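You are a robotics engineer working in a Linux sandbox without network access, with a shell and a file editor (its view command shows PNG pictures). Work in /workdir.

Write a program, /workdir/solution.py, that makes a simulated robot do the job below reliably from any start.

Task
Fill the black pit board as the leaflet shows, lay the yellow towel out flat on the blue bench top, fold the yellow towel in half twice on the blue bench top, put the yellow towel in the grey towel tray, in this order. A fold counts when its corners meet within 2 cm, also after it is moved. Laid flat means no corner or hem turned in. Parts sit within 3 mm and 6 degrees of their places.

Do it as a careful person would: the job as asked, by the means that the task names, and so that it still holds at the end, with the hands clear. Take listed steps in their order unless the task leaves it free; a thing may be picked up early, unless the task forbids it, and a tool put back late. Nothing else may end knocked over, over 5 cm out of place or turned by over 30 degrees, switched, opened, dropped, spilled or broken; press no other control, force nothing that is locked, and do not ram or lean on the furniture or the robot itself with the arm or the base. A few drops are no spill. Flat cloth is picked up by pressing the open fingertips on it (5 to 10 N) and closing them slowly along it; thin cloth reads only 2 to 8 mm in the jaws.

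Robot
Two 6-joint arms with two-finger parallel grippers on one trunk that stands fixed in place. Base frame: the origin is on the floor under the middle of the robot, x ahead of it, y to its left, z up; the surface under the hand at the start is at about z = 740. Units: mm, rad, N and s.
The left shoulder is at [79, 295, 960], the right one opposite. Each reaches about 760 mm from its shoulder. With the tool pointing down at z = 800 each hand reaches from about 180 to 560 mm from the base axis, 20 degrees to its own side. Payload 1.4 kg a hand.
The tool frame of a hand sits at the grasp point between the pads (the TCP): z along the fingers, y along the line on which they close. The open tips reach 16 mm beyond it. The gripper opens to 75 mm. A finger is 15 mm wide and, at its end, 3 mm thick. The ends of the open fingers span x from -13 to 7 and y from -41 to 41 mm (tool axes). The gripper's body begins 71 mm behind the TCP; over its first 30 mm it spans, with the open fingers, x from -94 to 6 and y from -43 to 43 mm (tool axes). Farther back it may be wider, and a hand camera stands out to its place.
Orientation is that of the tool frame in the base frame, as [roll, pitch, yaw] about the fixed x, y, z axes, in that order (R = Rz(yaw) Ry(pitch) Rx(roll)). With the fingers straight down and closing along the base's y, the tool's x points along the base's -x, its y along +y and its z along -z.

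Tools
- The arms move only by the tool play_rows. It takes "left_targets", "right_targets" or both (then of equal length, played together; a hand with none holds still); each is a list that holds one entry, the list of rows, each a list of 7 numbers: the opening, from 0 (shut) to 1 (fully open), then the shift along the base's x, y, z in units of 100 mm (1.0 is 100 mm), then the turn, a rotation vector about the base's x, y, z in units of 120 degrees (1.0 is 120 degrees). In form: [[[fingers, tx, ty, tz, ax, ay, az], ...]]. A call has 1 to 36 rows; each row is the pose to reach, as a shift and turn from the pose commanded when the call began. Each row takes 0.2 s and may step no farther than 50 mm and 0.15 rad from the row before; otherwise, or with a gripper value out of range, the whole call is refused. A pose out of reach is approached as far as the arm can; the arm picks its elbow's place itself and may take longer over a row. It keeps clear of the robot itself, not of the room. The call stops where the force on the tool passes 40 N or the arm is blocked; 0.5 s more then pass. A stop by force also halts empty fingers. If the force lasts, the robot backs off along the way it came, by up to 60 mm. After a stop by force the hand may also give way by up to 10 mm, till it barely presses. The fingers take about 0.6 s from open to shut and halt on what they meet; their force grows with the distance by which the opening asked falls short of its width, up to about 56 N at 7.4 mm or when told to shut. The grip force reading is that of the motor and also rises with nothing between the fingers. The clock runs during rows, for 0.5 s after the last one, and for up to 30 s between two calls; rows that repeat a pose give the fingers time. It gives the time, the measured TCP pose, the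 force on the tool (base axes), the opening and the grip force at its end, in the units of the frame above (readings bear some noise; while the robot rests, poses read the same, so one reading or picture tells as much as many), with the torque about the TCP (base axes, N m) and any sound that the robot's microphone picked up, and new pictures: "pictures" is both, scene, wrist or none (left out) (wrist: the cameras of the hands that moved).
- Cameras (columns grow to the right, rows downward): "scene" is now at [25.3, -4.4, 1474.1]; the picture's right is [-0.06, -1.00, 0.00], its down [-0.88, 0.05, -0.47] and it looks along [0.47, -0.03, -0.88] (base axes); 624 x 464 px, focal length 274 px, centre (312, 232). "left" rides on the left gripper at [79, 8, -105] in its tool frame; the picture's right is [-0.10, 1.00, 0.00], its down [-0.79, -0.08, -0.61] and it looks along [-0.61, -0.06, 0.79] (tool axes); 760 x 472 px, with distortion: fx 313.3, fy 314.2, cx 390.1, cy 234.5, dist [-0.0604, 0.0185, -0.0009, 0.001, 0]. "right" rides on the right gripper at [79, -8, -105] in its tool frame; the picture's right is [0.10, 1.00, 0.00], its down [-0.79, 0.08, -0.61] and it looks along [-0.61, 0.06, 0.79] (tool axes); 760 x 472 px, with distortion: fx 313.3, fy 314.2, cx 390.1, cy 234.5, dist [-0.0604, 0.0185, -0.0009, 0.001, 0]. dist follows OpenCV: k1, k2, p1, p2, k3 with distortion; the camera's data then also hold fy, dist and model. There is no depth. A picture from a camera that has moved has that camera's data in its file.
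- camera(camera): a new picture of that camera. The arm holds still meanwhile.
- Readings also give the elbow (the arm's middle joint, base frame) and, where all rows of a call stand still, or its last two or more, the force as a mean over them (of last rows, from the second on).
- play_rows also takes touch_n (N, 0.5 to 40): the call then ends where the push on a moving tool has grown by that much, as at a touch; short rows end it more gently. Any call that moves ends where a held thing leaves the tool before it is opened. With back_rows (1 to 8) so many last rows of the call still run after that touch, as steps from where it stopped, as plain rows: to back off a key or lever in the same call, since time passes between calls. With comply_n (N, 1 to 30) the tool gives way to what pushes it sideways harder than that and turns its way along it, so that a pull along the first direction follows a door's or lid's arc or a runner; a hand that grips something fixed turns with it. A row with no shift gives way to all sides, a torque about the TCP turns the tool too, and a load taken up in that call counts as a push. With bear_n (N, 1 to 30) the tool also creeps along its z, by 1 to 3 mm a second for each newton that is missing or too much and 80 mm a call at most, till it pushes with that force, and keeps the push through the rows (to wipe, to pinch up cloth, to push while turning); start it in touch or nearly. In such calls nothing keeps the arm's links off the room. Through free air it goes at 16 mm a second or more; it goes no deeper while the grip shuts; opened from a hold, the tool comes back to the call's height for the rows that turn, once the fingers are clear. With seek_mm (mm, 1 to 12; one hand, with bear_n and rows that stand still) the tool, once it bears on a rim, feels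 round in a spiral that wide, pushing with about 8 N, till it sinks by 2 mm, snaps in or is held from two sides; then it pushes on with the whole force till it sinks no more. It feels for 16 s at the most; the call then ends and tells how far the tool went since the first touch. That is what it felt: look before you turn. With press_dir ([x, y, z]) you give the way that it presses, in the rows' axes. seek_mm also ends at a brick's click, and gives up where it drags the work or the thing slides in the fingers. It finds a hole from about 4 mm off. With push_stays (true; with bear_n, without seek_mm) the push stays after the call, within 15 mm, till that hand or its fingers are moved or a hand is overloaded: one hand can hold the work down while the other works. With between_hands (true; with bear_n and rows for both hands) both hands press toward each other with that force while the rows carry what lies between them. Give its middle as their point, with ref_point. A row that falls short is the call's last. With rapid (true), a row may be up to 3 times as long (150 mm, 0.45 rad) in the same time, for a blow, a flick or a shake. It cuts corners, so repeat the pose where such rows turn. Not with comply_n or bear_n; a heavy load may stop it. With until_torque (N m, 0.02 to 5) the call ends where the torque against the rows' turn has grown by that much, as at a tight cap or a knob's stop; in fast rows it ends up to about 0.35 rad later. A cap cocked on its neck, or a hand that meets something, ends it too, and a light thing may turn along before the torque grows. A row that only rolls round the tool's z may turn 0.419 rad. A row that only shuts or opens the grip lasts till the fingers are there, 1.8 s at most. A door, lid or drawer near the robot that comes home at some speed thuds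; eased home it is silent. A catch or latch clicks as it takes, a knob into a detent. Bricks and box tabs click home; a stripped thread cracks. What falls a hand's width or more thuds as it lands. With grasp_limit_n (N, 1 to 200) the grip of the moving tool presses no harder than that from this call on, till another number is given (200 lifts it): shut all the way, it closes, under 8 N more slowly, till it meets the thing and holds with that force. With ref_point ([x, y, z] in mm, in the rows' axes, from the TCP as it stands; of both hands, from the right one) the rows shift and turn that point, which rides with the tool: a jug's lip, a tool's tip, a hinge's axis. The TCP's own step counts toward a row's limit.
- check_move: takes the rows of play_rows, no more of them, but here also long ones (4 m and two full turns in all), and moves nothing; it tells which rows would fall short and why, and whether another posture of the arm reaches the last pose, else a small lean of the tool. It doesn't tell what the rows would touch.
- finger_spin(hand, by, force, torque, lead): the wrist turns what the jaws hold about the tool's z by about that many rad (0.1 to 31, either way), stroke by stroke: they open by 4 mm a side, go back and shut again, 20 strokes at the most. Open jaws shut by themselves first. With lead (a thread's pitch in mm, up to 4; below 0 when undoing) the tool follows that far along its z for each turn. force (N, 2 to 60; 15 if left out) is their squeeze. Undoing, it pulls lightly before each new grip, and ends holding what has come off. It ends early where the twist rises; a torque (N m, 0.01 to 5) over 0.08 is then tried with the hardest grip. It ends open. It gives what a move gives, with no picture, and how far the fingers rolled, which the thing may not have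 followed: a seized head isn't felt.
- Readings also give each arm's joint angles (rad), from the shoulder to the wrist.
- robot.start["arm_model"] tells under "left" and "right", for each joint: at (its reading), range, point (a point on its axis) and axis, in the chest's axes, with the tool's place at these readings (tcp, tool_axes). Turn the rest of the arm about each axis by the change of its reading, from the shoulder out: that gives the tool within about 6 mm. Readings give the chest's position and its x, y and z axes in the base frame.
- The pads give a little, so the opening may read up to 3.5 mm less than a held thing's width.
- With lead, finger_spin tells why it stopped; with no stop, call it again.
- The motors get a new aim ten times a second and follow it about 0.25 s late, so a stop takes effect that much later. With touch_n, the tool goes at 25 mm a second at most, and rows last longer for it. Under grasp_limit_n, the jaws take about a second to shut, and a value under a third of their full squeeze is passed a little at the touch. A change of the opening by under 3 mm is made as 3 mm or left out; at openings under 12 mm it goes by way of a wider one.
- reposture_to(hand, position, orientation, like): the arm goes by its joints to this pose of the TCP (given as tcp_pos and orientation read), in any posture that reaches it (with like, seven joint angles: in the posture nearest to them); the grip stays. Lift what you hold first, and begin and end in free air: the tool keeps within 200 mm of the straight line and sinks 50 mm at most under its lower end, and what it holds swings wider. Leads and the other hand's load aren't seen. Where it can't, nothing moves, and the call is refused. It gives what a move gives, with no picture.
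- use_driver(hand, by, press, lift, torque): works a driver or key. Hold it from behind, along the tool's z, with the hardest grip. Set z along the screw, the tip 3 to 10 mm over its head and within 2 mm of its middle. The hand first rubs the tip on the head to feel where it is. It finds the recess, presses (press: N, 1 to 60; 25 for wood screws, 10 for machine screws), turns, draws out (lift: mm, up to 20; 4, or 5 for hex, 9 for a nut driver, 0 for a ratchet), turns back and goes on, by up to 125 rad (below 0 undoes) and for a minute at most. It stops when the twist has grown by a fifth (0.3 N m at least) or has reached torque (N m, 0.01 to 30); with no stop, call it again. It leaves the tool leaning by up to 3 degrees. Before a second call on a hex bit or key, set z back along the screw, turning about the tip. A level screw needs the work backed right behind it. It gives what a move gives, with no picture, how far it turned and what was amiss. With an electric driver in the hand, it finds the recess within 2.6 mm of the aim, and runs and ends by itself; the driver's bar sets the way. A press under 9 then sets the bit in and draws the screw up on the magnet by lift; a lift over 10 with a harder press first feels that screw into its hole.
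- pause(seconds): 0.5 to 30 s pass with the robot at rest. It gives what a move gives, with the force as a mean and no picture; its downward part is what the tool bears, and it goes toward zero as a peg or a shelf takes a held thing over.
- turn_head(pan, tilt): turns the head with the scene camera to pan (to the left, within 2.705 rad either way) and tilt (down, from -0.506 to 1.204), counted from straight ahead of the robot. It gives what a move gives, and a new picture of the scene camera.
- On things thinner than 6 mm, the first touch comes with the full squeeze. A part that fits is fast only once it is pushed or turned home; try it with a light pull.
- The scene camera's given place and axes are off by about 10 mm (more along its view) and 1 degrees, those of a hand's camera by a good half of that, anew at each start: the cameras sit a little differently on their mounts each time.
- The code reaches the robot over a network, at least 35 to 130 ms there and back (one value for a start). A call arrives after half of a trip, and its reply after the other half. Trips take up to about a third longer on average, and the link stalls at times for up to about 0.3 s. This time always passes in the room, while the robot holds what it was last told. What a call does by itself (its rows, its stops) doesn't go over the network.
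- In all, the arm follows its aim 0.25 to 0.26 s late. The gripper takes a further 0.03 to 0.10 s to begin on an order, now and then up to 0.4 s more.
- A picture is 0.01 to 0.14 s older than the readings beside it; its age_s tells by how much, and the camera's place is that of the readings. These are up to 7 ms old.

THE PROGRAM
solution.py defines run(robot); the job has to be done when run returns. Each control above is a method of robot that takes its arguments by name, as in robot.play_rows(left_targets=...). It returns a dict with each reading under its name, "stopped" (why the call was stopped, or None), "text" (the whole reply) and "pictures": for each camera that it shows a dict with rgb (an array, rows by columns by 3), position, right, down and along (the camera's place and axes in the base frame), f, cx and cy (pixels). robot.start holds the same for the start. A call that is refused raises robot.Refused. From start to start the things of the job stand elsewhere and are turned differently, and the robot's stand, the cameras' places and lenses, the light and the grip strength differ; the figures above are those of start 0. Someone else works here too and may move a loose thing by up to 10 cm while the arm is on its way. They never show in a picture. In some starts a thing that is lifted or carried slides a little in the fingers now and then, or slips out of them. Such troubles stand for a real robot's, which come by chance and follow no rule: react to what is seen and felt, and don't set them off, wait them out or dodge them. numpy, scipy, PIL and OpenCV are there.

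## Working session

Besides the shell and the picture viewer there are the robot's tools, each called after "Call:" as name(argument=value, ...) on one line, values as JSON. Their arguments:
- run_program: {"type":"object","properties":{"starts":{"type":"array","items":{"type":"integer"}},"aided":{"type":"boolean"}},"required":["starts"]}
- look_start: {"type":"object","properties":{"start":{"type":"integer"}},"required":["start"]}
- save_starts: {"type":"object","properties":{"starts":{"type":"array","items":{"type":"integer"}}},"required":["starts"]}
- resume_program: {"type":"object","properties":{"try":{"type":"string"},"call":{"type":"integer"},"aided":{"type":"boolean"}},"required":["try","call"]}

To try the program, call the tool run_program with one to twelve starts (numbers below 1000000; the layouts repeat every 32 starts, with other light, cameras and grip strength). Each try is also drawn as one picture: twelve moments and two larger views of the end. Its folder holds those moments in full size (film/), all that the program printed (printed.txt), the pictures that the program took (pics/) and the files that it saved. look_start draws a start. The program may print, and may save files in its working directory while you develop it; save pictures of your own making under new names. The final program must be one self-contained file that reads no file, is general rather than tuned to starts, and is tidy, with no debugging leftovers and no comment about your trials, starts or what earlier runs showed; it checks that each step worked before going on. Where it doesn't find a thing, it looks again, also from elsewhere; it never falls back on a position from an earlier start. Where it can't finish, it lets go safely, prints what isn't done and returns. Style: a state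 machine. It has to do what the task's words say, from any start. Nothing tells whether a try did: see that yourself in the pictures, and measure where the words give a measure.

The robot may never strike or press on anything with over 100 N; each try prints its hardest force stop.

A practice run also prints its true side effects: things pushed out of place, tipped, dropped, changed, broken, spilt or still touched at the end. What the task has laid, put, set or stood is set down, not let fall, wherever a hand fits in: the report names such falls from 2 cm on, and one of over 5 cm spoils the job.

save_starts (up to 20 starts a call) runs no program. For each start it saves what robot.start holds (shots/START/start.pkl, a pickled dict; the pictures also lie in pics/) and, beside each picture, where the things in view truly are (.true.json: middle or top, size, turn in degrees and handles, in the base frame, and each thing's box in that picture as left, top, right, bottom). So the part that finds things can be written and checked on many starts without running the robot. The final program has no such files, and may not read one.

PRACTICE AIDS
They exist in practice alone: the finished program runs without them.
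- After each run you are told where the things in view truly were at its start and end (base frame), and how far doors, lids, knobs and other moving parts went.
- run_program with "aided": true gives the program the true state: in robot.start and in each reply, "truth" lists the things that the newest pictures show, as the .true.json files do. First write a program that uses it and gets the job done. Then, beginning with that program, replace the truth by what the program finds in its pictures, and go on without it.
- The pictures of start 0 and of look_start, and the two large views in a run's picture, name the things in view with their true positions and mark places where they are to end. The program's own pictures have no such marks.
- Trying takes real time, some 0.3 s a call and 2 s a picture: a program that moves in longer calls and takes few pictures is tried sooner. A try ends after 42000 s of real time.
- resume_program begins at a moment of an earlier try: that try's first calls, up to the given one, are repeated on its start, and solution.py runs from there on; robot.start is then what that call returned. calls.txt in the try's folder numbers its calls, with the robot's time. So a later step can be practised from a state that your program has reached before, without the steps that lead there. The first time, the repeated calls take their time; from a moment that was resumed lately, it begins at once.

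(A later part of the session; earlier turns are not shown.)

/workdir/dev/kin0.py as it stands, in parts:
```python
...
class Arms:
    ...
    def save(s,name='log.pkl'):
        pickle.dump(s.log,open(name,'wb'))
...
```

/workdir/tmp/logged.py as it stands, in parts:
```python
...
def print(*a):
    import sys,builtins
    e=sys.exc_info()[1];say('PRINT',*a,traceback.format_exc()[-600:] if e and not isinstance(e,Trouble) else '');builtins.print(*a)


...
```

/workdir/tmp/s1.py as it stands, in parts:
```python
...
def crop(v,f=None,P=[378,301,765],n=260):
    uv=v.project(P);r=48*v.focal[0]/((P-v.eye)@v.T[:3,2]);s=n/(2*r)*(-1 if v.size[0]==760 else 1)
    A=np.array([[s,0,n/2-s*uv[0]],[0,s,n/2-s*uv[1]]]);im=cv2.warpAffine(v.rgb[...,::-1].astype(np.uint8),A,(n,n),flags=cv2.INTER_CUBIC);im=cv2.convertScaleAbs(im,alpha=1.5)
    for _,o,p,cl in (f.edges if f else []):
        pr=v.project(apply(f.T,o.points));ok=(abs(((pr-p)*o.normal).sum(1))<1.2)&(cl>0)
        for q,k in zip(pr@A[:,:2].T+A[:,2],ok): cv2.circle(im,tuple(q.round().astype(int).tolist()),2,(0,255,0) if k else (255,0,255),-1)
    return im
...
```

Call:
run_program(starts=[551,554,557,562,565,568,572,574,548,560,545,547])

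```text
start 551: the program ran to its end; ended at 657 s after 391 calls; force stops 0; side effects: none; picture: runs/046_start551/film.png
truly, at the start (base frame, mm): black pit board middle [494.0, 255.0, 763.0], turned 70.0 degrees; red wheel nut middle [340.0, 594.0, 750.0], turned -15.0 degrees; red wheel nut middle [257.0, 293.0, 750.0], turned -143.0 degrees; blue wheel nut middle [314.0, 133.0, 750.0], turned 125.0 degrees; blue wheel nut middle [316.0, 414.0, 750.0], turned 154.0 degrees; wheel nut socket middle [340.0, 329.0, 761.0], turned -7.0 degrees; orange paint marker middle [242.0, -264.0, 747.0], turned 1.0 degrees; green valve tool middle [252.0, -31.0, 746.0], turned -177.0 degrees; tyre pressure tester middle [316.0, -298.0, 747.0], turned -12.0 degrees; yellow towel middle [514.0, 13.0, 759.0], its own corners [[413.0, 63.0, 743.0], [404.0, -18.0, 743.0], [659.0, -41.0, 743.0], [514.0, 119.0, 744.0]], 38% lying open; blue bench top top [548.0, 30.0, 740.0], turned -90.0 degrees; tray top [501.0, -254.0, 744.0], turned -59.0 degrees; grey towel tray middle [501.0, -254.0, 752.0], turned -59.0 degrees; leaflet middle [725.0, 384.0, 873.0], turned -88.0 degrees
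truly, at the end (base frame, mm): black pit board middle [494.0, 255.0, 763.0], turned 70.0 degrees; red wheel nut middle [503.0, 163.0, 764.0], turned -110.0 degrees; red wheel nut middle [427.0, 190.0, 764.0], turned 70.0 degrees; blue wheel nut middle [486.0, 348.0, 764.0], turned 11.0 degrees; blue wheel nut middle [560.0, 320.0, 764.0], turned -169.0 degrees; wheel nut socket middle [529.0, 241.0, 775.0], turned -21.0 degrees; orange paint marker middle [443.0, 234.0, 817.0], turned 104.0 degrees; green valve tool middle [454.0, 270.0, 800.0], turned 70.0 degrees; tyre pressure tester middle [471.0, 305.0, 818.0], turned 81.0 degrees; yellow towel middle [501.0, -266.0, 757.0], its own corners [[410.0, -236.0, 747.0], [419.0, -235.0, 752.0], [403.0, -217.0, 756.0], [408.0, -231.0, 766.0]], 27% lying open; blue bench top top [548.0, 30.0, 740.0], turned -90.0 degrees; tray top [500.0, -260.0, 744.0], turned -60.0 degrees
The board is filled, and the folded towel lies in the tray.

start 554: the program ran to its end; ended at 1406 s after 444 calls; force stops 0; side effects: none; picture: runs/046_start554/film.png
truly, at the start (base frame, mm): black pit board middle [480.0, 262.0, 763.0], turned -83.0 degrees; red wheel nut middle [278.0, 167.0, 750.0], turned -141.0 degrees; red wheel nut middle [320.0, 269.0, 750.0], turned -58.0 degrees; blue wheel nut middle [189.0, 201.0, 750.0], turned -12.0 degrees; blue wheel nut middle [323.0, 36.0, 750.0], turned -165.0 degrees; wheel nut socket middle [205.0, -104.0, 761.0], turned -108.0 degrees; orange paint marker middle [332.0, -525.0, 747.0], turned 3.0 degrees; green valve tool middle [268.0, -201.0, 746.0], turned 160.0 degrees; tyre pressure tester middle [314.0, -335.0, 747.0], turned -14.0 degrees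; yellow towel middle [499.0, -157.0, 757.0], its own corners [[447.0, -99.0, 743.0], [383.0, -203.0, 743.0], [630.0, -193.0, 743.0], [575.0, -35.0, 745.0]], 41% lying open; blue bench top top [498.0, -120.0, 740.0], turned -90.0 degrees; tray top [533.0, -473.0, 744.0], turned -93.0 degrees; grey towel tray middle [533.0, -473.0, 752.0], turned -93.0 degrees; leaflet middle [682.0, 183.0, 873.0], turned -90.0 degrees
truly, at the end (base frame, mm): black pit board middle [480.0, 262.0, 763.0], turned -83.0 degrees; red wheel nut middle [430.0, 340.0, 764.0], turned 36.0 degrees; red wheel nut middle [510.0, 349.0, 764.0], turned -24.0 degrees; blue wheel nut middle [450.0, 173.0, 764.0], turned -23.0 degrees; blue wheel nut middle [529.0, 183.0, 764.0], turned -23.0 degrees; wheel nut socket middle [442.0, 257.0, 775.0], turned -170.0 degrees; orange paint marker middle [518.0, 304.0, 817.0], turned 40.0 degrees; green valve tool middle [522.0, 266.0, 800.0], turned -8.0 degrees; tyre pressure tester middle [526.0, 226.0, 818.0], turned 2.0 degrees; yellow towel middle [499.0, -157.0, 757.0], its own corners [[447.0, -99.0, 743.0], [383.0, -203.0, 743.0], [630.0, -193.0, 743.0], [575.0, -35.0, 745.0]], 41% lying open; blue bench top top [498.0, -120.0, 740.0], turned -90.0 degrees; tray top [533.0, -473.0, 744.0], turned -93.0 degrees
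Setback: the arm was stopped on its way.
Setback: the arm was stopped on its way.
Setback: there is no room to spread the towel.
Setback: there is no room to spread the towel.
Setback: there is no room to spread the towel.
Setback: there is no room to spread the towel.
Setback: there is no room to spread the towel.
Setback: there is no room to spread the towel.
Setback: there is no room to spread the towel.
Setback: there is no room to spread the towel.
Setback: there is no room to spread the towel.
Setback: there is no room to spread the towel.
Setback: there is no room to spread the towel.
Setback: there is no room to spread the towel.
Setback: there is no room to spread the towel.
Setback: there is no room to spread the towel.
Setback: there is no room to spread the towel.
Setback: there is no room to spread the towel.
Setback: there is no room to spread the towel.
Setback: there is no room to spread the towel.
Setback: there is no room to spread the towel.
Setback: there is no room to spread the towel.
Setback: there is no room to spread the towel.
Setback: there is no room to spread the towel.
Setback: there is no room to spread the towel.
Setback: there is no room to spread the towel.
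Setback: there is no room to spread the towel.
Setback: there is no room to spread the towel.
Setback: there is no room to spread the towel.
Setback: there is no room to spread the towel.
Setback: there is no room to spread the towel.
Not done: the towel is not folded twice; the towel is not in the tray, or the tray is not back in its place.

start 557: the program ran to its end; ended at 588 s after 396 calls; force stops 0; side effects: none; picture: runs/046_start557/film.png
truly, at the start (base frame, mm): black pit board middle [525.0, 69.0, 763.0], turned 173.0 degrees; red wheel nut middle [342.0, 245.0, 750.0], turned 177.0 degrees; red wheel nut middle [425.0, 362.0, 750.0], turned -52.0 degrees; blue wheel nut middle [535.0, 222.0, 750.0], turned -153.0 degrees; blue wheel nut middle [302.0, 418.0, 750.0], turned 17.0 degrees; wheel nut socket middle [343.0, -107.0, 761.0], turned -162.0 degrees; orange paint marker middle [313.0, -417.0, 747.0], turned 13.0 degrees; green valve tool middle [327.0, -245.0, 746.0], turned -158.0 degrees; tyre pressure tester middle [390.0, -395.0, 747.0], turned 16.0 degrees; yellow towel middle [548.0, -186.0, 759.0], its own corners [[457.0, -123.0, 743.0], [434.0, -211.0, 743.0], [679.0, -283.0, 743.0], [561.0, -79.0, 744.0]], 39% lying open; blue bench top top [598.0, -120.0, 740.0], turned -90.0 degrees; tray top [595.0, -395.0, 744.0], turned -114.0 degrees
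truly, at the end (base frame, mm): black pit board middle [525.0, 69.0, 763.0], turned 173.0 degrees; red wheel nut middle [603.0, 19.0, 764.0], turned -128.0 degrees; red wheel nut middle [613.0, 99.0, 764.0], turned -67.0 degrees; blue wheel nut middle [436.0, 40.0, 764.0], turned 173.0 degrees; blue wheel nut middle [447.0, 119.0, 764.0], turned -127.0 degrees; wheel nut socket middle [530.0, 107.0, 775.0], turned -98.0 degrees; orange paint marker middle [559.0, 24.0, 817.0], turned 116.0 degrees; green valve tool middle [519.0, 27.0, 800.0], turned 53.0 degrees; tyre pressure tester middle [483.0, 30.0, 818.0], turned 19.0 degrees; yellow towel middle [598.0, -388.0, 757.0], its own corners [[552.0, -300.0, 748.0], [555.0, -299.0, 754.0], [555.0, -296.0, 762.0], [552.0, -306.0, 769.0]], 25% lying open; blue bench top top [598.0, -120.0, 740.0], turned -90.0 degrees; tray top [594.0, -398.0, 744.0], turned -115.0 degrees
Setback: the arm met something.
The board is filled, and the folded towel lies in the tray.

start 562: the program ran to its end; ended at 619 s after 396 calls; force stops 0; side effects: none; picture: runs/046_start562/film.png
truly, at the start (base frame, mm): black pit board middle [587.0, 244.0, 763.0], turned -78.0 degrees; red wheel nut middle [326.0, 248.0, 750.0], turned 99.0 degrees; red wheel nut middle [471.0, 33.0, 750.0], turned -158.0 degrees; blue wheel nut middle [329.0, 7.0, 750.0], turned 48.0 degrees; blue wheel nut middle [307.0, 368.0, 750.0], turned 82.0 degrees; wheel nut socket middle [342.0, -120.0, 761.0], turned -14.0 degrees; orange paint marker middle [321.0, -395.0, 747.0], turned -12.0 degrees; green valve tool middle [375.0, -245.0, 746.0], turned 178.0 degrees; tyre pressure tester middle [394.0, -505.0, 747.0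], turned 2.0 degrees; yellow towel middle [584.0, -177.0, 757.0], its own corners [[525.0, -146.0, 743.0], [479.0, -248.0, 743.0], [728.0, -190.0, 743.0], [566.0, -58.0, 744.0]], 42% lying open; blue bench top top [598.0, -120.0, 740.0], turned -90.0 degrees; tray top [571.0, -403.0, 744.0], turned -110.0 degrees; grey towel tray middle [571.0, -403.0, 752.0], turned -110.0 degrees
truly, at the end (base frame, mm): black pit board middle [587.0, 244.0, 763.0], turned -78.0 degrees; red wheel nut middle [530.0, 318.0, 764.0], turned 44.0 degrees; red wheel nut middle [608.0, 335.0, 764.0], turned -139.0 degrees; blue wheel nut middle [644.0, 171.0, 764.0], turned 102.0 degrees; blue wheel nut middle [565.0, 153.0, 764.0], turned -18.0 degrees; wheel nut socket middle [550.0, 236.0, 775.0], turned 11.0 degrees; orange paint marker middle [621.0, 291.0, 817.0], turned 107.0 degrees; green valve tool middle [628.0, 253.0, 800.0], turned 87.0 degrees; tyre pressure tester middle [638.0, 217.0, 818.0], turned 100.0 degrees; yellow towel middle [570.0, -395.0, 757.0], its own corners [[524.0, -312.0, 753.0], [528.0, -314.0, 747.0], [519.0, -312.0, 770.0], [521.0, -301.0, 765.0]], 27% lying open; blue bench top top [598.0, -120.0, 740.0], turned -90.0 degrees; tray top [571.0, -403.0, 744.0], turned -110.0 degrees
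The board is filled, and the folded towel lies in the tray.

start 565: the program ran to its end; ended at 581 s after 380 calls; force stops 0; side effects: none; picture: runs/046_start565/film.png
truly, at the start (base frame, mm): black pit board middle [512.0, 301.0, 763.0], turned 98.0 degrees; red wheel nut middle [380.0, 500.0, 750.0], turned 179.0 degrees; red wheel nut middle [321.0, 89.0, 750.0], turned 46.0 degrees; blue wheel nut middle [326.0, 386.0, 750.0], turned -14.0 degrees; blue wheel nut middle [369.0, 307.0, 750.0], turned -110.0 degrees; wheel nut socket middle [279.0, 247.0, 761.0], turned -109.0 degrees; orange paint marker middle [254.0, -262.0, 747.0], turned -11.0 degrees; green valve tool middle [351.0, -35.0, 746.0], turned -179.0 degrees; tyre pressure tester middle [314.0, -217.0, 747.0], turned -4.0 degrees; yellow towel middle [490.0, -36.0, 757.0], its own corners [[471.0, 21.0, 743.0], [367.0, -42.0, 743.0], [598.0, -154.0, 743.0], [560.0, 99.0, 745.0]], 46% lying open; blue bench top top [548.0, 30.0, 740.0], turned -90.0 degrees; tray top [470.0, -273.0, 744.0], turned -85.0 degrees; grey towel tray middle [470.0, -273.0, 752.0], turned -85.0 degrees
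truly, at the end (base frame, mm): black pit board middle [512.0, 301.0, 763.0], turned 98.0 degrees; red wheel nut middle [563.0, 223.0, 764.0], turned 159.0 degrees; red wheel nut middle [484.0, 213.0, 764.0], turned -22.0 degrees; blue wheel nut middle [462.0, 380.0, 764.0], turned -21.0 degrees; blue wheel nut middle [541.0, 390.0, 764.0], turned -24.0 degrees; wheel nut socket middle [550.0, 307.0, 775.0], turned -173.0 degrees; orange paint marker middle [477.0, 259.0, 817.0], turned 132.0 degrees; green valve tool middle [470.0, 296.0, 800.0], turned 141.0 degrees; tyre pressure tester middle [468.0, 335.0, 818.0], turned 109.0 degrees; yellow towel middle [470.0, -270.0, 757.0], its own corners [[399.0, -207.0, 747.0], [397.0, -206.0, 753.0], [398.0, -192.0, 763.0], [400.0, -207.0, 772.0]], 26% lying open; blue bench top top [548.0, 30.0, 740.0], turned -90.0 degrees; tray top [472.0, -277.0, 744.0], turned -86.0 degrees
The board is filled, and the folded towel lies in the tray.

start 568: the program ran to its end; ended at 546 s after 367 calls; force stops 0; side effects: none; picture: runs/046_start568/film.png
truly, at the start (base frame, mm): black pit board middle [560.0, 485.0, 763.0], turned 91.0 degrees; red wheel nut middle [317.0, 602.0, 750.0], turned 52.0 degrees; red wheel nut middle [420.0, 505.0, 750.0], turned 94.0 degrees; blue wheel nut middle [424.0, 309.0, 750.0], turned -177.0 degrees; blue wheel nut middle [413.0, 647.0, 750.0], turned -120.0 degrees; wheel nut socket middle [336.0, 279.0, 761.0], turned -9.0 degrees; orange paint marker middle [321.0, -150.0, 747.0], turned -1.0 degrees; green valve tool middle [357.0, 91.0, 746.0], turned 151.0 degrees; tyre pressure tester middle [376.0, -80.0, 747.0], turned -6.0 degrees; yellow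 towel middle [510.0, 138.0, 758.0], its own corners [[473.0, 192.0, 743.0], [397.0, 104.0, 743.0], [663.0, 66.0, 743.0], [551.0, 283.0, 745.0]], 44% lying open; blue bench top top [598.0, 180.0, 740.0], turned -90.0 degrees; tray top [570.0, -149.0, 744.0], turned -107.0 degrees; grey towel tray middle [570.0, -149.0, 752.0], turned -107.0 degrees
truly, at the end (base frame, mm): black pit board middle [560.0, 485.0, 763.0], turned 91.0 degrees; red wheel nut middle [602.0, 402.0, 764.0], turned 32.0 degrees; red wheel nut middle [522.0, 400.0, 764.0], turned 32.0 degrees; blue wheel nut middle [598.0, 570.0, 764.0], turned 152.0 degrees; blue wheel nut middle [518.0, 568.0, 764.0], turned -88.0 degrees; wheel nut socket middle [598.0, 486.0, 775.0], turned 91.0 degrees; orange paint marker middle [520.0, 447.0, 817.0], turned 125.0 degrees; green valve tool middle [517.0, 484.0, 800.0], turned 108.0 degrees; tyre pressure tester middle [519.0, 523.0, 818.0], turned 117.0 degrees; yellow towel middle [562.0, -147.0, 757.0], its own corners [[509.0, -67.0, 747.0], [510.0, -65.0, 753.0], [514.0, -57.0, 761.0], [506.0, -67.0, 769.0]], 26% lying open; blue bench top top [598.0, 180.0, 740.0], turned -90.0 degrees; tray top [570.0, -149.0, 744.0], turned -107.0 degrees
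The board is filled, and the folded towel lies in the tray.

start 572: the program ran to its end; ended at 554 s after 371 calls; force stops 0; side effects: none; picture: runs/046_start572/film.png
truly, at the start (base frame, mm): black pit board middle [550.0, 135.0, 763.0], turned -87.0 degrees; red wheel nut middle [243.0, -45.0, 750.0], turned 3.0 degrees; red wheel nut middle [345.0, 72.0, 750.0], turned 40.0 degrees; blue wheel nut middle [331.0, -30.0, 750.0], turned -50.0 degrees; blue wheel nut middle [296.0, 280.0, 750.0], turned -68.0 degrees; wheel nut socket middle [270.0, -138.0, 761.0], turned 95.0 degrees; orange paint marker middle [328.0, -548.0, 747.0], turned 28.0 degrees; green valve tool middle [378.0, -370.0, 746.0], turned 169.0 degrees; tyre pressure tester middle [327.0, -403.0, 747.0], turned 8.0 degrees; yellow towel middle [479.0, -176.0, 759.0], its own corners [[444.0, -134.0, 743.0], [372.0, -209.0, 743.0], [620.0, -263.0, 743.0], [466.0, -86.0, 756.0]], 40% lying open; blue bench top top [548.0, -170.0, 740.0], turned -90.0 degrees; tray top [539.0, -478.0, 744.0], turned -75.0 degrees; grey towel tray middle [539.0, -478.0, 752.0], turned -75.0 degrees
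truly, at the end (base frame, mm): black pit board middle [550.0, 135.0, 763.0], turned -87.0 degrees; red wheel nut middle [586.0, 221.0, 764.0], turned 93.0 degrees; red wheel nut middle [506.0, 217.0, 764.0], turned 35.0 degrees; blue wheel nut middle [594.0, 54.0, 764.0], turned -27.0 degrees; blue wheel nut middle [515.0, 50.0, 764.0], turned 155.0 degrees; wheel nut socket middle [512.0, 134.0, 775.0], turned -179.0 degrees; orange paint marker middle [592.0, 176.0, 817.0], turned 111.0 degrees; green valve tool middle [592.0, 137.0, 800.0], turned 78.0 degrees; tyre pressure tester middle [597.0, 100.0, 818.0], turned 89.0 degrees; yellow towel middle [534.0, -468.0, 756.0], its own corners [[450.0, -413.0, 747.0], [454.0, -412.0, 752.0], [451.0, -410.0, 764.0], [451.0, -424.0, 769.0]], 26% lying open; blue bench top top [548.0, -170.0, 740.0], turned -90.0 degrees; tray top [539.0, -478.0, 744.0], turned -75.0 degrees
The board is filled, and the folded towel lies in the tray.

start 574: the program ran to its end; ended at 821 s after 535 calls; force stops 0; side effects: none; picture: runs/046_start574/film.png
truly, at the start (base frame, mm): black pit board middle [596.0, 420.0, 763.0], turned -99.0 degrees; red wheel nut middle [424.0, 639.0, 750.0], turned 103.0 degrees; red wheel nut middle [443.0, 406.0, 750.0], turned -46.0 degrees; blue wheel nut middle [330.0, 567.0, 750.0], turned 135.0 degrees; blue wheel nut middle [312.0, 332.0, 750.0], turned 15.0 degrees; wheel nut socket middle [362.0, 212.0, 761.0], turned -58.0 degrees; orange paint marker middle [301.0, -119.0, 747.0], turned 18.0 degrees; green valve tool middle [392.0, 55.0, 746.0], turned -157.0 degrees; tyre pressure tester middle [368.0, -110.0, 747.0], turned -10.0 degrees; yellow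 towel middle [543.0, 134.0, 758.0], its own corners [[490.0, 176.0, 743.0], [448.0, 76.0, 743.0], [702.0, 117.0, 743.0], [513.0, 242.0, 753.0]], 35% lying open; tray top [539.0, -184.0, 744.0], turned -76.0 degrees; grey towel tray middle [539.0, -184.0, 752.0], turned -76.0 degrees
truly, at the end (base frame, mm): black pit board middle [596.0, 420.0, 763.0], turned -99.0 degrees; red wheel nut middle [570.0, 509.0, 764.0], turned 81.0 degrees; red wheel nut middle [648.0, 496.0, 764.0], turned -99.0 degrees; blue wheel nut middle [622.0, 330.0, 764.0], turned -159.0 degrees; blue wheel nut middle [542.0, 343.0, 764.0], turned 80.0 degrees; wheel nut socket middle [559.0, 426.0, 775.0], turned -99.0 degrees; orange paint marker middle [645.0, 452.0, 817.0], turned 131.0 degrees; green valve tool middle [637.0, 413.0, 800.0], turned 82.0 degrees; tyre pressure tester middle [635.0, 375.0, 818.0], turned 77.0 degrees; yellow towel middle [536.0, -186.0, 756.0], its own corners [[452.0, -135.0, 756.0], [447.0, -141.0, 747.0], [449.0, -150.0, 771.0], [453.0, -134.0, 766.0]], 27% lying open; blue bench top top [598.0, 180.0, 740.0], turned -90.0 degrees; tray top [539.0, -184.0, 744.0], turned -76.0 degrees
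Setback: a pinch has not taken the layers it should.
The board is filled, and the folded towel lies in the tray.

start 548: the program ran to its end; ended at 636 s after 415 calls; force stops 0; side effects: none; picture: runs/046_start548/film.png
truly, at the start (base frame, mm): black pit board middle [594.0, 250.0, 763.0], turned -104.0 degrees; red wheel nut middle [509.0, 493.0, 750.0], turned -66.0 degrees; red wheel nut middle [367.0, 432.0, 750.0], turned -178.0 degrees; blue wheel nut middle [468.0, 60.0, 750.0], turned 163.0 degrees; blue wheel nut middle [331.0, -16.0, 750.0], turned 155.0 degrees; wheel nut socket middle [407.0, 325.0, 761.0], turned -37.0 degrees; orange paint marker middle [319.0, -450.0, 747.0], turned -2.0 degrees; green valve tool middle [281.0, -227.0, 746.0], turned 165.0 degrees; tyre pressure tester middle [364.0, -334.0, 747.0], turned -7.0 degrees; yellow towel middle [507.0, -131.0, 760.0], its own corners [[411.0, -111.0, 743.0], [419.0, -198.0, 743.0], [670.0, -127.0, 743.0], [453.0, -37.0, 769.0]], 33% lying open; blue bench top top [598.0, -70.0, 740.0], turned -90.0 degrees; tray top [545.0, -379.0, 744.0], turned -108.0 degrees; grey towel tray middle [545.0, -379.0, 752.0], turned -108.0 degrees
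truly, at the end (base frame, mm): black pit board middle [594.0, 250.0, 763.0], turned -104.0 degrees; red wheel nut middle [652.0, 322.0, 764.0], turned -163.0 degrees; red wheel nut middle [574.0, 341.0, 764.0], turned 135.0 degrees; blue wheel nut middle [536.0, 177.0, 764.0], turned -103.0 degrees; blue wheel nut middle [613.0, 159.0, 764.0], turned 137.0 degrees; wheel nut socket middle [556.0, 258.0, 775.0], turned -13.0 degrees; orange paint marker middle [645.0, 278.0, 817.0], turned 110.0 degrees; green valve tool middle [635.0, 240.0, 800.0], turned 91.0 degrees; tyre pressure tester middle [628.0, 203.0, 818.0], turned 73.0 degrees; yellow towel middle [543.0, -373.0, 756.0], its own corners [[500.0, -281.0, 757.0], [503.0, -282.0, 747.0], [491.0, -295.0, 771.0], [497.0, -285.0, 766.0]], 26% lying open; blue bench top top [598.0, -70.0, 740.0], turned -90.0 degrees; tray top [545.0, -379.0, 744.0], turned -108.0 degrees
Setback: the arm was stopped on its way.
The board is filled, and the folded towel lies in the tray.

start 560: the program ran to its end; ended at 900 s after 536 calls; force stops 0; side effects: none; picture: runs/046_start560/film.png
truly, at the start (base frame, mm): black pit board middle [572.0, 188.0, 763.0], turned 142.0 degrees; red wheel nut middle [363.0, 298.0, 750.0], turned 109.0 degrees; red wheel nut middle [459.0, 525.0, 750.0], turned 57.0 degrees; blue wheel nut middle [589.0, 409.0, 750.0], turned 14.0 degrees; blue wheel nut middle [369.0, 93.0, 750.0], turned 1.0 degrees; wheel nut socket middle [437.0, -99.0, 761.0], turned -77.0 degrees; orange paint marker middle [363.0, -414.0, 747.0], turned 1.0 degrees; green valve tool middle [433.0, -210.0, 746.0], turned 146.0 degrees; tyre pressure tester middle [416.0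, -380.0, 747.0], turned -2.0 degrees; yellow towel middle [574.0, -140.0, 760.0], its own corners [[492.0, -100.0, 743.0], [479.0, -197.0, 743.0], [727.0, -152.0, 743.0], [553.0, -39.0, 748.0]], 33% lying open; blue bench top top [648.0, -70.0, 740.0], turned -90.0 degrees
truly, at the end (base frame, mm): black pit board middle [572.0, 188.0, 763.0], turned 142.0 degrees; red wheel nut middle [662.0, 169.0, 764.0], turned 10.0 degrees; red wheel nut middle [614.0, 105.0, 764.0], turned -39.0 degrees; blue wheel nut middle [529.0, 271.0, 764.0], turned 82.0 degrees; blue wheel nut middle [480.0, 208.0, 764.0], turned 22.0 degrees; wheel nut socket middle [596.0, 219.0, 775.0], turned -38.0 degrees; orange paint marker middle [565.0, 174.0, 762.0], turned 38.0 degrees; green valve tool middle [547.0, 155.0, 800.0], turned 67.0 degrees; tyre pressure tester middle [416.0, -380.0, 747.0], turned -2.0 degrees; yellow towel middle [574.0, -140.0, 760.0], its own corners [[492.0, -100.0, 743.0], [479.0, -197.0, 743.0], [727.0, -152.0, 743.0], [553.0, -39.0, 748.0]], 33% lying open; blue bench top top [648.0, -70.0, 740.0], turned -90.0 degrees; tray top [629.0, -397.0, 744.0], turned -72.0 degrees
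Setback: the paint marker has not stayed in its place.
Setback: the paint marker cannot be taken where it lies.
Setback: the paint marker cannot be taken where it lies.
Setback: the paint marker cannot be taken where it lies.
Setback: the paint marker cannot be taken where it lies.
Setback: the paint marker cannot be taken where it lies.
Setback: the paint marker cannot be taken where it lies.
Setback: the paint marker cannot be taken where it lies.
Setback: the paint marker cannot be taken where it lies.
Setback: the paint marker cannot be taken where it lies.
Setback: the paint marker cannot be taken where it lies.
Setback: the paint marker cannot be taken where it lies.
Setback: the paint marker cannot be taken where it lies.
Setback: the paint marker cannot be taken where it lies.
Setback: the paint marker cannot be taken where it lies.
Setback: the paint marker cannot be taken where it lies.
Setback: the paint marker cannot be taken where it lies.
Setback: the paint marker cannot be taken where it lies.
Setback: the paint marker cannot be taken where it lies.
Setback: the paint marker cannot be taken where it lies.
Setback: the paint marker cannot be taken where it lies.
Setback: the paint marker cannot be taken where it lies.
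Setback: the paint marker cannot be taken where it lies.
Setback: the paint marker cannot be taken where it lies.
Setback: the paint marker cannot be taken where it lies.
Setback: the paint marker cannot be taken where it lies.
Setback: the paint marker cannot be taken where it lies.
Setback: the paint marker cannot be taken where it lies.
Setback: the paint marker cannot be taken where it lies.
Setback: the paint marker cannot be taken where it lies.
Setback: the paint marker cannot be taken where it lies.
Not done: the paint marker is not on the board; the pressure tester is not on the board; the towel is not folded twice; the towel is not in the tray, or the tray is not back in its place.

start 545: the program ran to its end; ended at 1508 s after 812 calls; force stops 0; side effects: none; picture: runs/046_start545/film.png
truly, at the start (base frame, mm): black pit board middle [580.0, 337.0, 763.0], turned -154.0 degrees; red wheel nut middle [366.0, 477.0, 750.0], turned 8.0 degrees; red wheel nut middle [472.0, 564.0, 750.0], turned -87.0 degrees; blue wheel nut middle [356.0, 359.0, 750.0], turned 19.0 degrees; blue wheel nut middle [420.0, 636.0, 750.0], turned 39.0 degrees; wheel nut socket middle [389.0, 247.0, 761.0], turned 28.0 degrees; orange paint marker middle [355.0, -227.0, 747.0], turned 2.0 degrees; green valve tool middle [347.0, -69.0, 746.0], turned 160.0 degrees; tyre pressure tester middle [425.0, -207.0, 747.0], turned -9.0 degrees; yellow towel middle [589.0, -4.0, 759.0], its own corners [[558.0, 65.0, 743.0], [474.0, -20.0, 743.0], [722.0, -113.0, 743.0], [623.0, 96.0, 744.0]], 38% lying open; blue bench top top [648.0, 80.0, 740.0], turned -90.0 degrees; tray top [567.0, -243.0, 744.0], turned -89.0 degrees; grey towel tray middle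 [567.0, -243.0, 752.0], turned -89.0 degrees
truly, at the end (base frame, mm): black pit board middle [580.0, 337.0, 763.0], turned -154.0 degrees; red wheel nut middle [673.0, 338.0, 764.0], turned -94.0 degrees; red wheel nut middle [638.0, 410.0, 764.0], turned -153.0 degrees; blue wheel nut middle [522.0, 264.0, 764.0], turned 27.0 degrees; blue wheel nut middle [487.0, 335.0, 764.0], turned -94.0 degrees; wheel nut socket middle [563.0, 371.0, 775.0], turned 116.0 degrees; orange paint marker middle [634.0, 317.0, 817.0], turned 149.0 degrees; tyre pressure tester middle [567.0, 284.0, 818.0], turned 113.0 degrees; yellow towel middle [475.0, 38.0, 743.0], its own corners [[324.0, 184.0, 744.0], [619.0, 185.0, 753.0], [621.0, -110.0, 749.0], [326.0, -109.0, 743.0]], 98% lying open; blue bench top top [648.0, 80.0, 740.0], turned -90.0 degrees; tray top [567.0, -243.0, 744.0], turned -89.0 degrees
Setback: a pinch has not taken the layers it should.
Not done: the towel is not folded twice; the towel is not in the tray, or the tray is not back in its place.

start 547: the program ran to its end; ended at 631 s after 428 calls; force stops 0; side effects: none; picture: runs/046_start547/film.png
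truly, at the start (base frame, mm): black pit board middle [537.0, 357.0, 763.0], turned -106.0 degrees; red wheel nut middle [245.0, 510.0, 750.0], turned 98.0 degrees; red wheel nut middle [339.0, 53.0, 750.0], turned 170.0 degrees; blue wheel nut middle [271.0, 302.0, 750.0], turned 84.0 degrees; blue wheel nut middle [386.0, 391.0, 750.0], turned 13.0 degrees; wheel nut socket middle [358.0, 225.0, 761.0], turned 152.0 degrees; orange paint marker middle [288.0, -264.0, 747.0], turned 16.0 degrees; green valve tool middle [244.0, 49.0, 746.0], turned -174.0 degrees; tyre pressure tester middle [352.0, -159.0, 747.0], turned -9.0 degrees; yellow towel middle [501.0, 45.0, 757.0], its own corners [[478.0, 90.0, 743.0], [395.0, 43.0, 743.0], [625.0, -65.0, 743.0], [523.0, 160.0, 745.0]], 46% lying open; blue bench top top [548.0, 80.0, 740.0], turned -90.0 degrees; tray top [554.0, -218.0, 744.0], turned -59.0 degrees; grey towel tray middle [554.0, -218.0, 752.0], turned -59.0 degrees
truly, at the end (base frame, mm): black pit board middle [537.0, 357.0, 763.0], turned -106.0 degrees; red wheel nut middle [522.0, 449.0, 764.0], turned 134.0 degrees; red wheel nut middle [598.0, 426.0, 764.0], turned -166.0 degrees; blue wheel nut middle [475.0, 288.0, 764.0], turned 135.0 degrees; blue wheel nut middle [551.0, 265.0, 764.0], turned 14.0 degrees; wheel nut socket middle [501.0, 368.0, 775.0], turned 163.0 degrees; orange paint marker middle [589.0, 382.0, 817.0], turned 94.0 degrees; green valve tool middle [578.0, 346.0, 800.0], turned -17.0 degrees; tyre pressure tester middle [569.0, 308.0, 818.0], turned 71.0 degrees; yellow towel middle [546.0, -225.0, 757.0], its own corners [[449.0, -199.0, 753.0], [447.0, -203.0, 763.0], [450.0, -211.0, 766.0], [451.0, -200.0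, 747.0]], 26% lying open; blue bench top top [548.0, 80.0, 740.0], turned -90.0 degrees; tray top [554.0, -226.0, 744.0], turned -59.0 degrees
The board is filled, and the folded towel lies in the tray.
```

```bash
cd /workdir; ls runs | grep ^046; for s in 554 560 545 551; do ls runs/046_start$s/pics | wc -l; done; ls runs/046_start554; ls -la --time-style=full-iso runs/046*/printed.txt | awk '{print $7,$9}'; head -c 1500 runs/046_start554/calls.txt
```

```text
046_start545
046_start547
046_start548
046_start551
046_start554
046_start557
046_start560
046_start562
046_start565
046_start568
046_start572
046_start574
296
408
396
238
calls.txt
film
film.png
pics
printed.txt
solution.py
08:29:34.915852674 runs/046_start545/printed.txt
06:38:50.483469653 runs/046_start547/printed.txt
06:43:17.226347804 runs/046_start548/printed.txt
06:36:51.402333702 runs/046_start551/printed.txt
10:26:53.467817614 runs/046_start554/printed.txt
06:30:26.578319637 runs/046_start557/printed.txt
06:30:15.755405813 runs/046_start560/printed.txt
06:41:31.726343948 runs/046_start562/printed.txt
06:32:46.222324741 runs/046_start565/printed.txt
06:30:00.170318672 runs/046_start568/printed.txt
06:32:07.986323343 runs/046_start572/printed.txt
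07:07:05.126836424 runs/046_start574/printed.txt
1 3.5 s play_rows
2 4.6 s turn_head
3 4.6 s camera
4 4.8 s camera
5 4.9 s camera
6 5.9 s play_rows
7 6.0 s camera
8 13.4 s play_rows
9 13.5 s camera
10 16.0 s play_rows
11 16.1 s camera
12 18.6 s play_rows
13 18.6 s camera
14 24.3 s play_rows
15 24.4 s camera
16 29.6 s play_rows
17 29.7 s camera
18 32.0 s play_rows
19 32.1 s camera
20 34.6 s play_rows
21 34.6 s camera
22 36.9 s play_rows
23 37.0 s camera
24 40.6 s play_rows
25 44.0 s play_rows
26 44.0 s camera
27 46.6 s play_rows
28 46.6 s camera
29 48.9 s play_rows
30 49.0 s camera
31 52.1 s play_rows
32 52.1 s camera
33 58.4 s play_rows
34 58.5 s camera
35 63.8 s play_rows
36 63.9 s camera
37 67.1 s play_rows
38 70.9 s play_rows
39 71.0 s camera
40 74.0 s play_rows
41 74.1 s camera
42 75.4 s play_rows
43 76.4 s play_rows
44 77.1 s play_rows
45 78.5 s play_rows
46 79.5 s play_rows
47 82.2 s play_rows
48 82.2 s camera
49 83.3 s play_rows
50 83.3 s camera
51 84.2 s play_rows
52 84.2 s camera
53 85.1 s play_rows
54 85.2 s camera
55 86.0 s play_rows
56 86.1 s camera
57 87.0 s play_rows
58 87.0 s camera
59 88.1 s play_rows
60 89.1 s play_rows
61 90.0 s play_rows
62 91.0 s play_rows
63 92.3 s play_rows
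64 92.4 s camera
65 95.9 s play_rows
66 95.9 s camera
67 100.8 s play_rows
68 100.8 s camera
69 101.9 s play_rows
70 102.8 s play_rows
71 103.6 s play_rows
72 104.8 s play_rows
73 105.7 s play_rows
74 108.5 s play_rows
75 109.6 s play_rows
76 112.0 s play_rows
77 112.1 s camera
78 113.4 s play_rows
79 113.5 s camera
80 115.8 s play_
```

View /workdir/runs/046_start554/film.png

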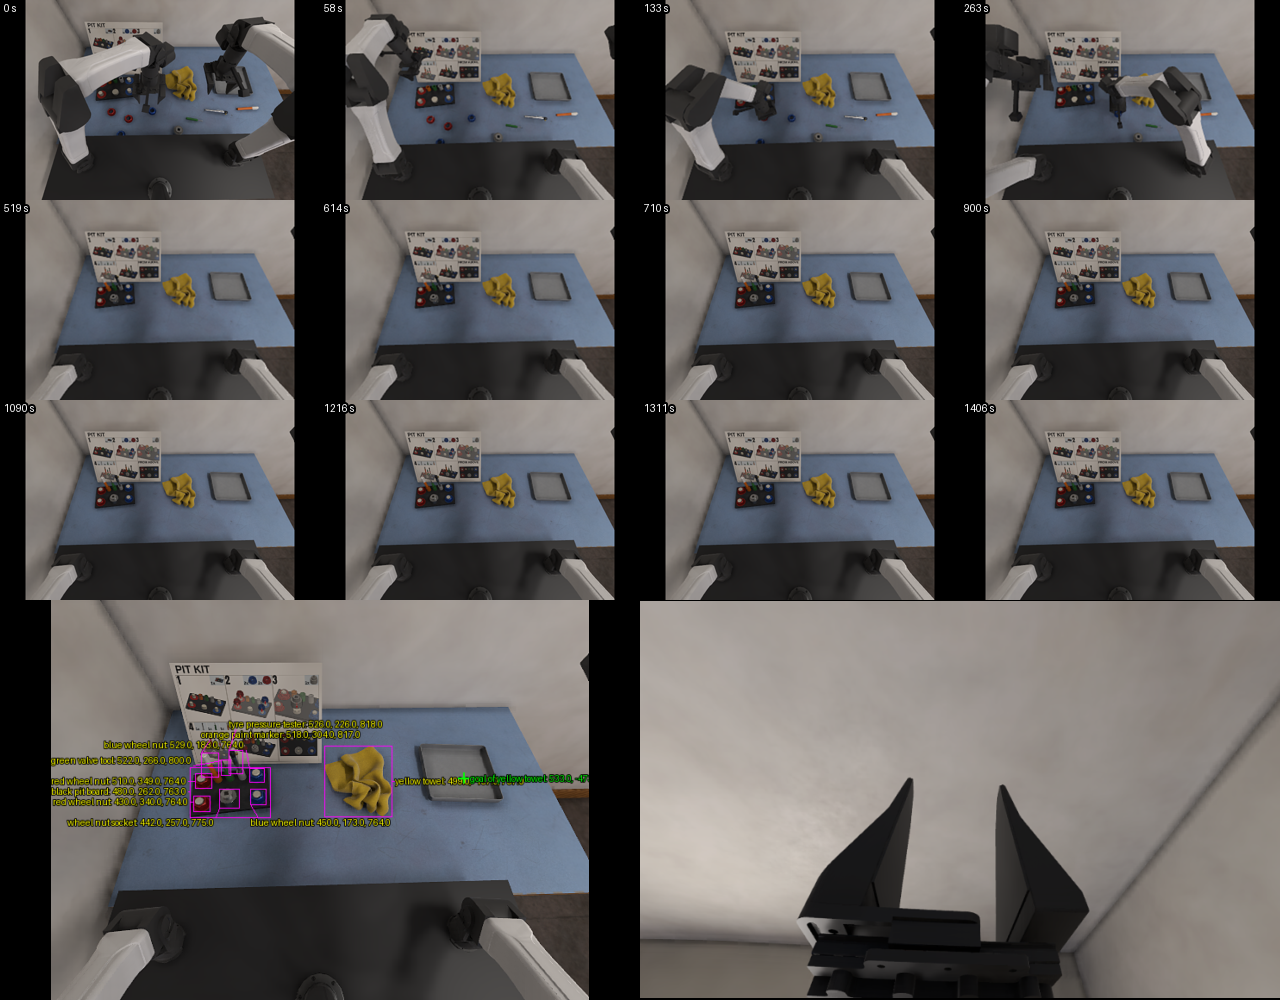

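```bash
cd /workdir; cmp solution.py runs/046_start551/solution.py && echo "solution.py is the version that ran"; python - <<'E'
import numpy as np
from scipy.spatial.distance import pdist
from PIL import Image, ImageDraw
C={551:[[410,-236,747],[419,-235,752],[403,-217,756],[408,-231,766]],
557:[[552,-300,748],[555,-299,754],[555,-296,762],[552,-306,769]],
562:[[524,-312,753],[528,-314,747],[519,-312,770],[521,-301,765]],
565:[[399,-207,747],[397,-206,753],[398,-192,763],[400,-207,772]],
568:[[509,-67,747],[510,-65,753],[514,-57,761],[506,-67,769]],
572:[[450,-413,747],[454,-412,752],[451,-410,764],[451,-424,769]],
574:[[452,-135,756],[447,-141,747],[449,-150,771],[453,-134,766]],
548:[[500,-281,757],[503,-282,747],[491,-295,771],[497,-285,766]],
547:[[449,-199,753],[447,-203,763],[450,-211,766],[451,-200,747]]}
for s,c in C.items():
    c=np.array(c,float); print(s,'horizontal %.1f'%pdist(c[:,:2]).max(),'3D %.1f'%pdist(c).max())
S=[551,554,557,562,565,568,572,574,548,560,545,547]
M=Image.new('RGB',(4*480,3*260))
for i,s in enumerate(S):
    im=Image.open(f'runs/046_start{s}/film.png').convert('RGB').crop((80,640,560,900))
    ImageDraw.Draw(im).text((4,4),str(s),fill='white'); M.paste(im,(i%4*480,i//4*260))
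M.save('tmp/ends_046.png')
E
```

```text
solution.py is the version that ran
551 horizontal 24.1 3D 24.4
557 horizontal 10.4 3D 21.8
562 horizontal 14.8 3D 24.8
565 horizontal 15.1 3D 25.0
568 horizontal 12.8 3D 22.2
572 horizontal 14.0 3D 24.6
574 horizontal 16.5 3D 25.7
548 horizontal 17.7 3D 29.8
547 horizontal 12.0 3D 22.0
```

View /workdir/tmp/ends_046.png

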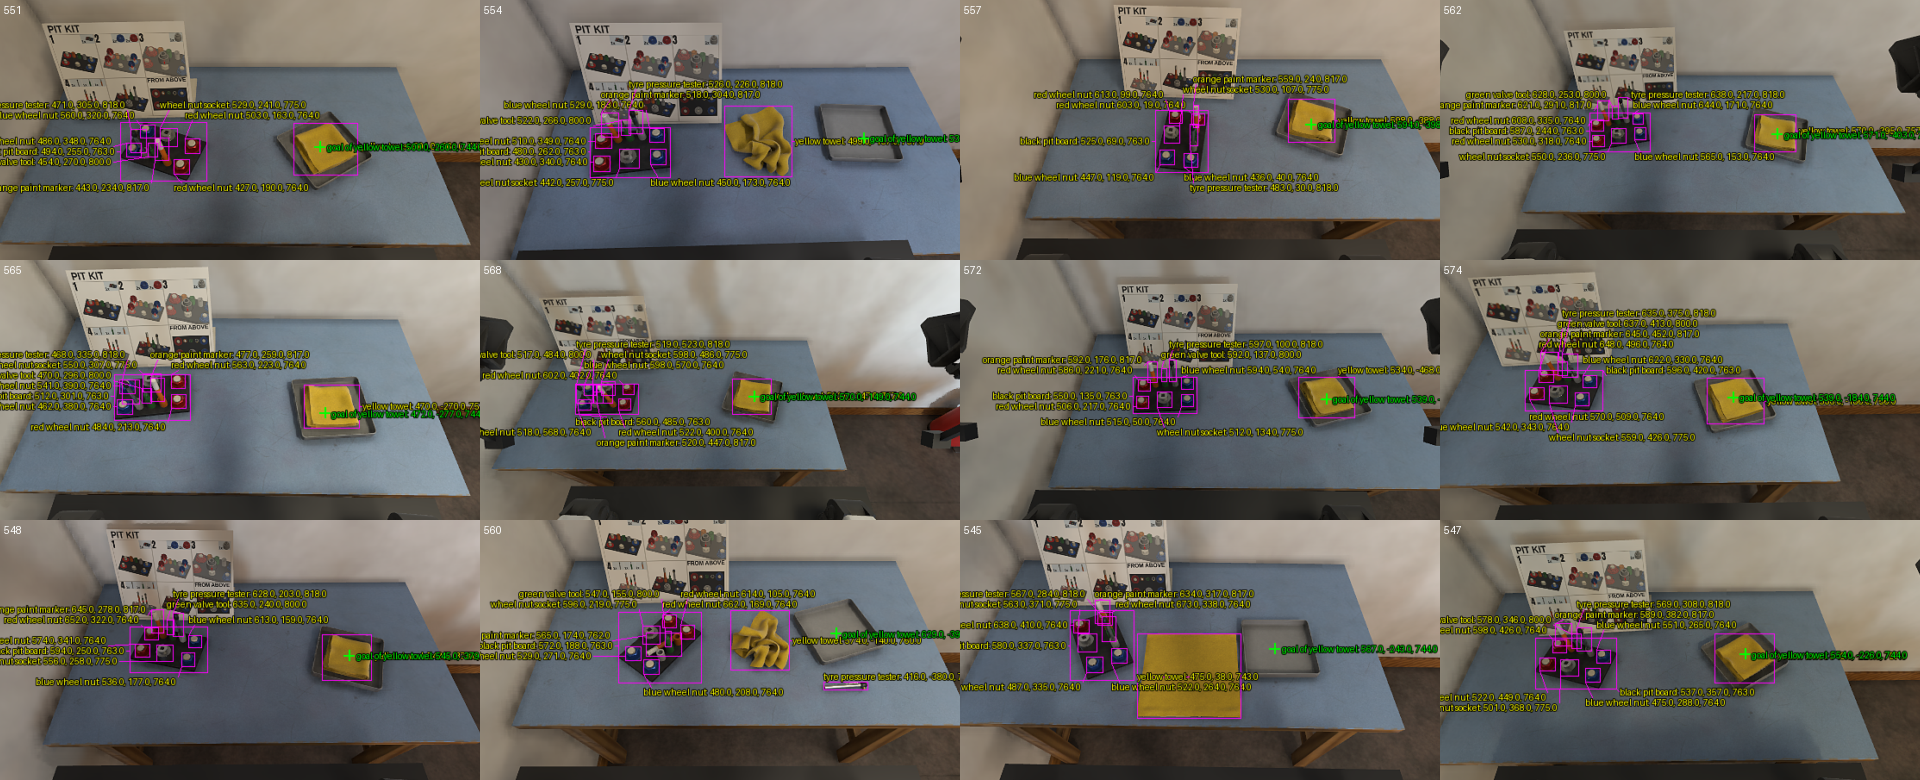

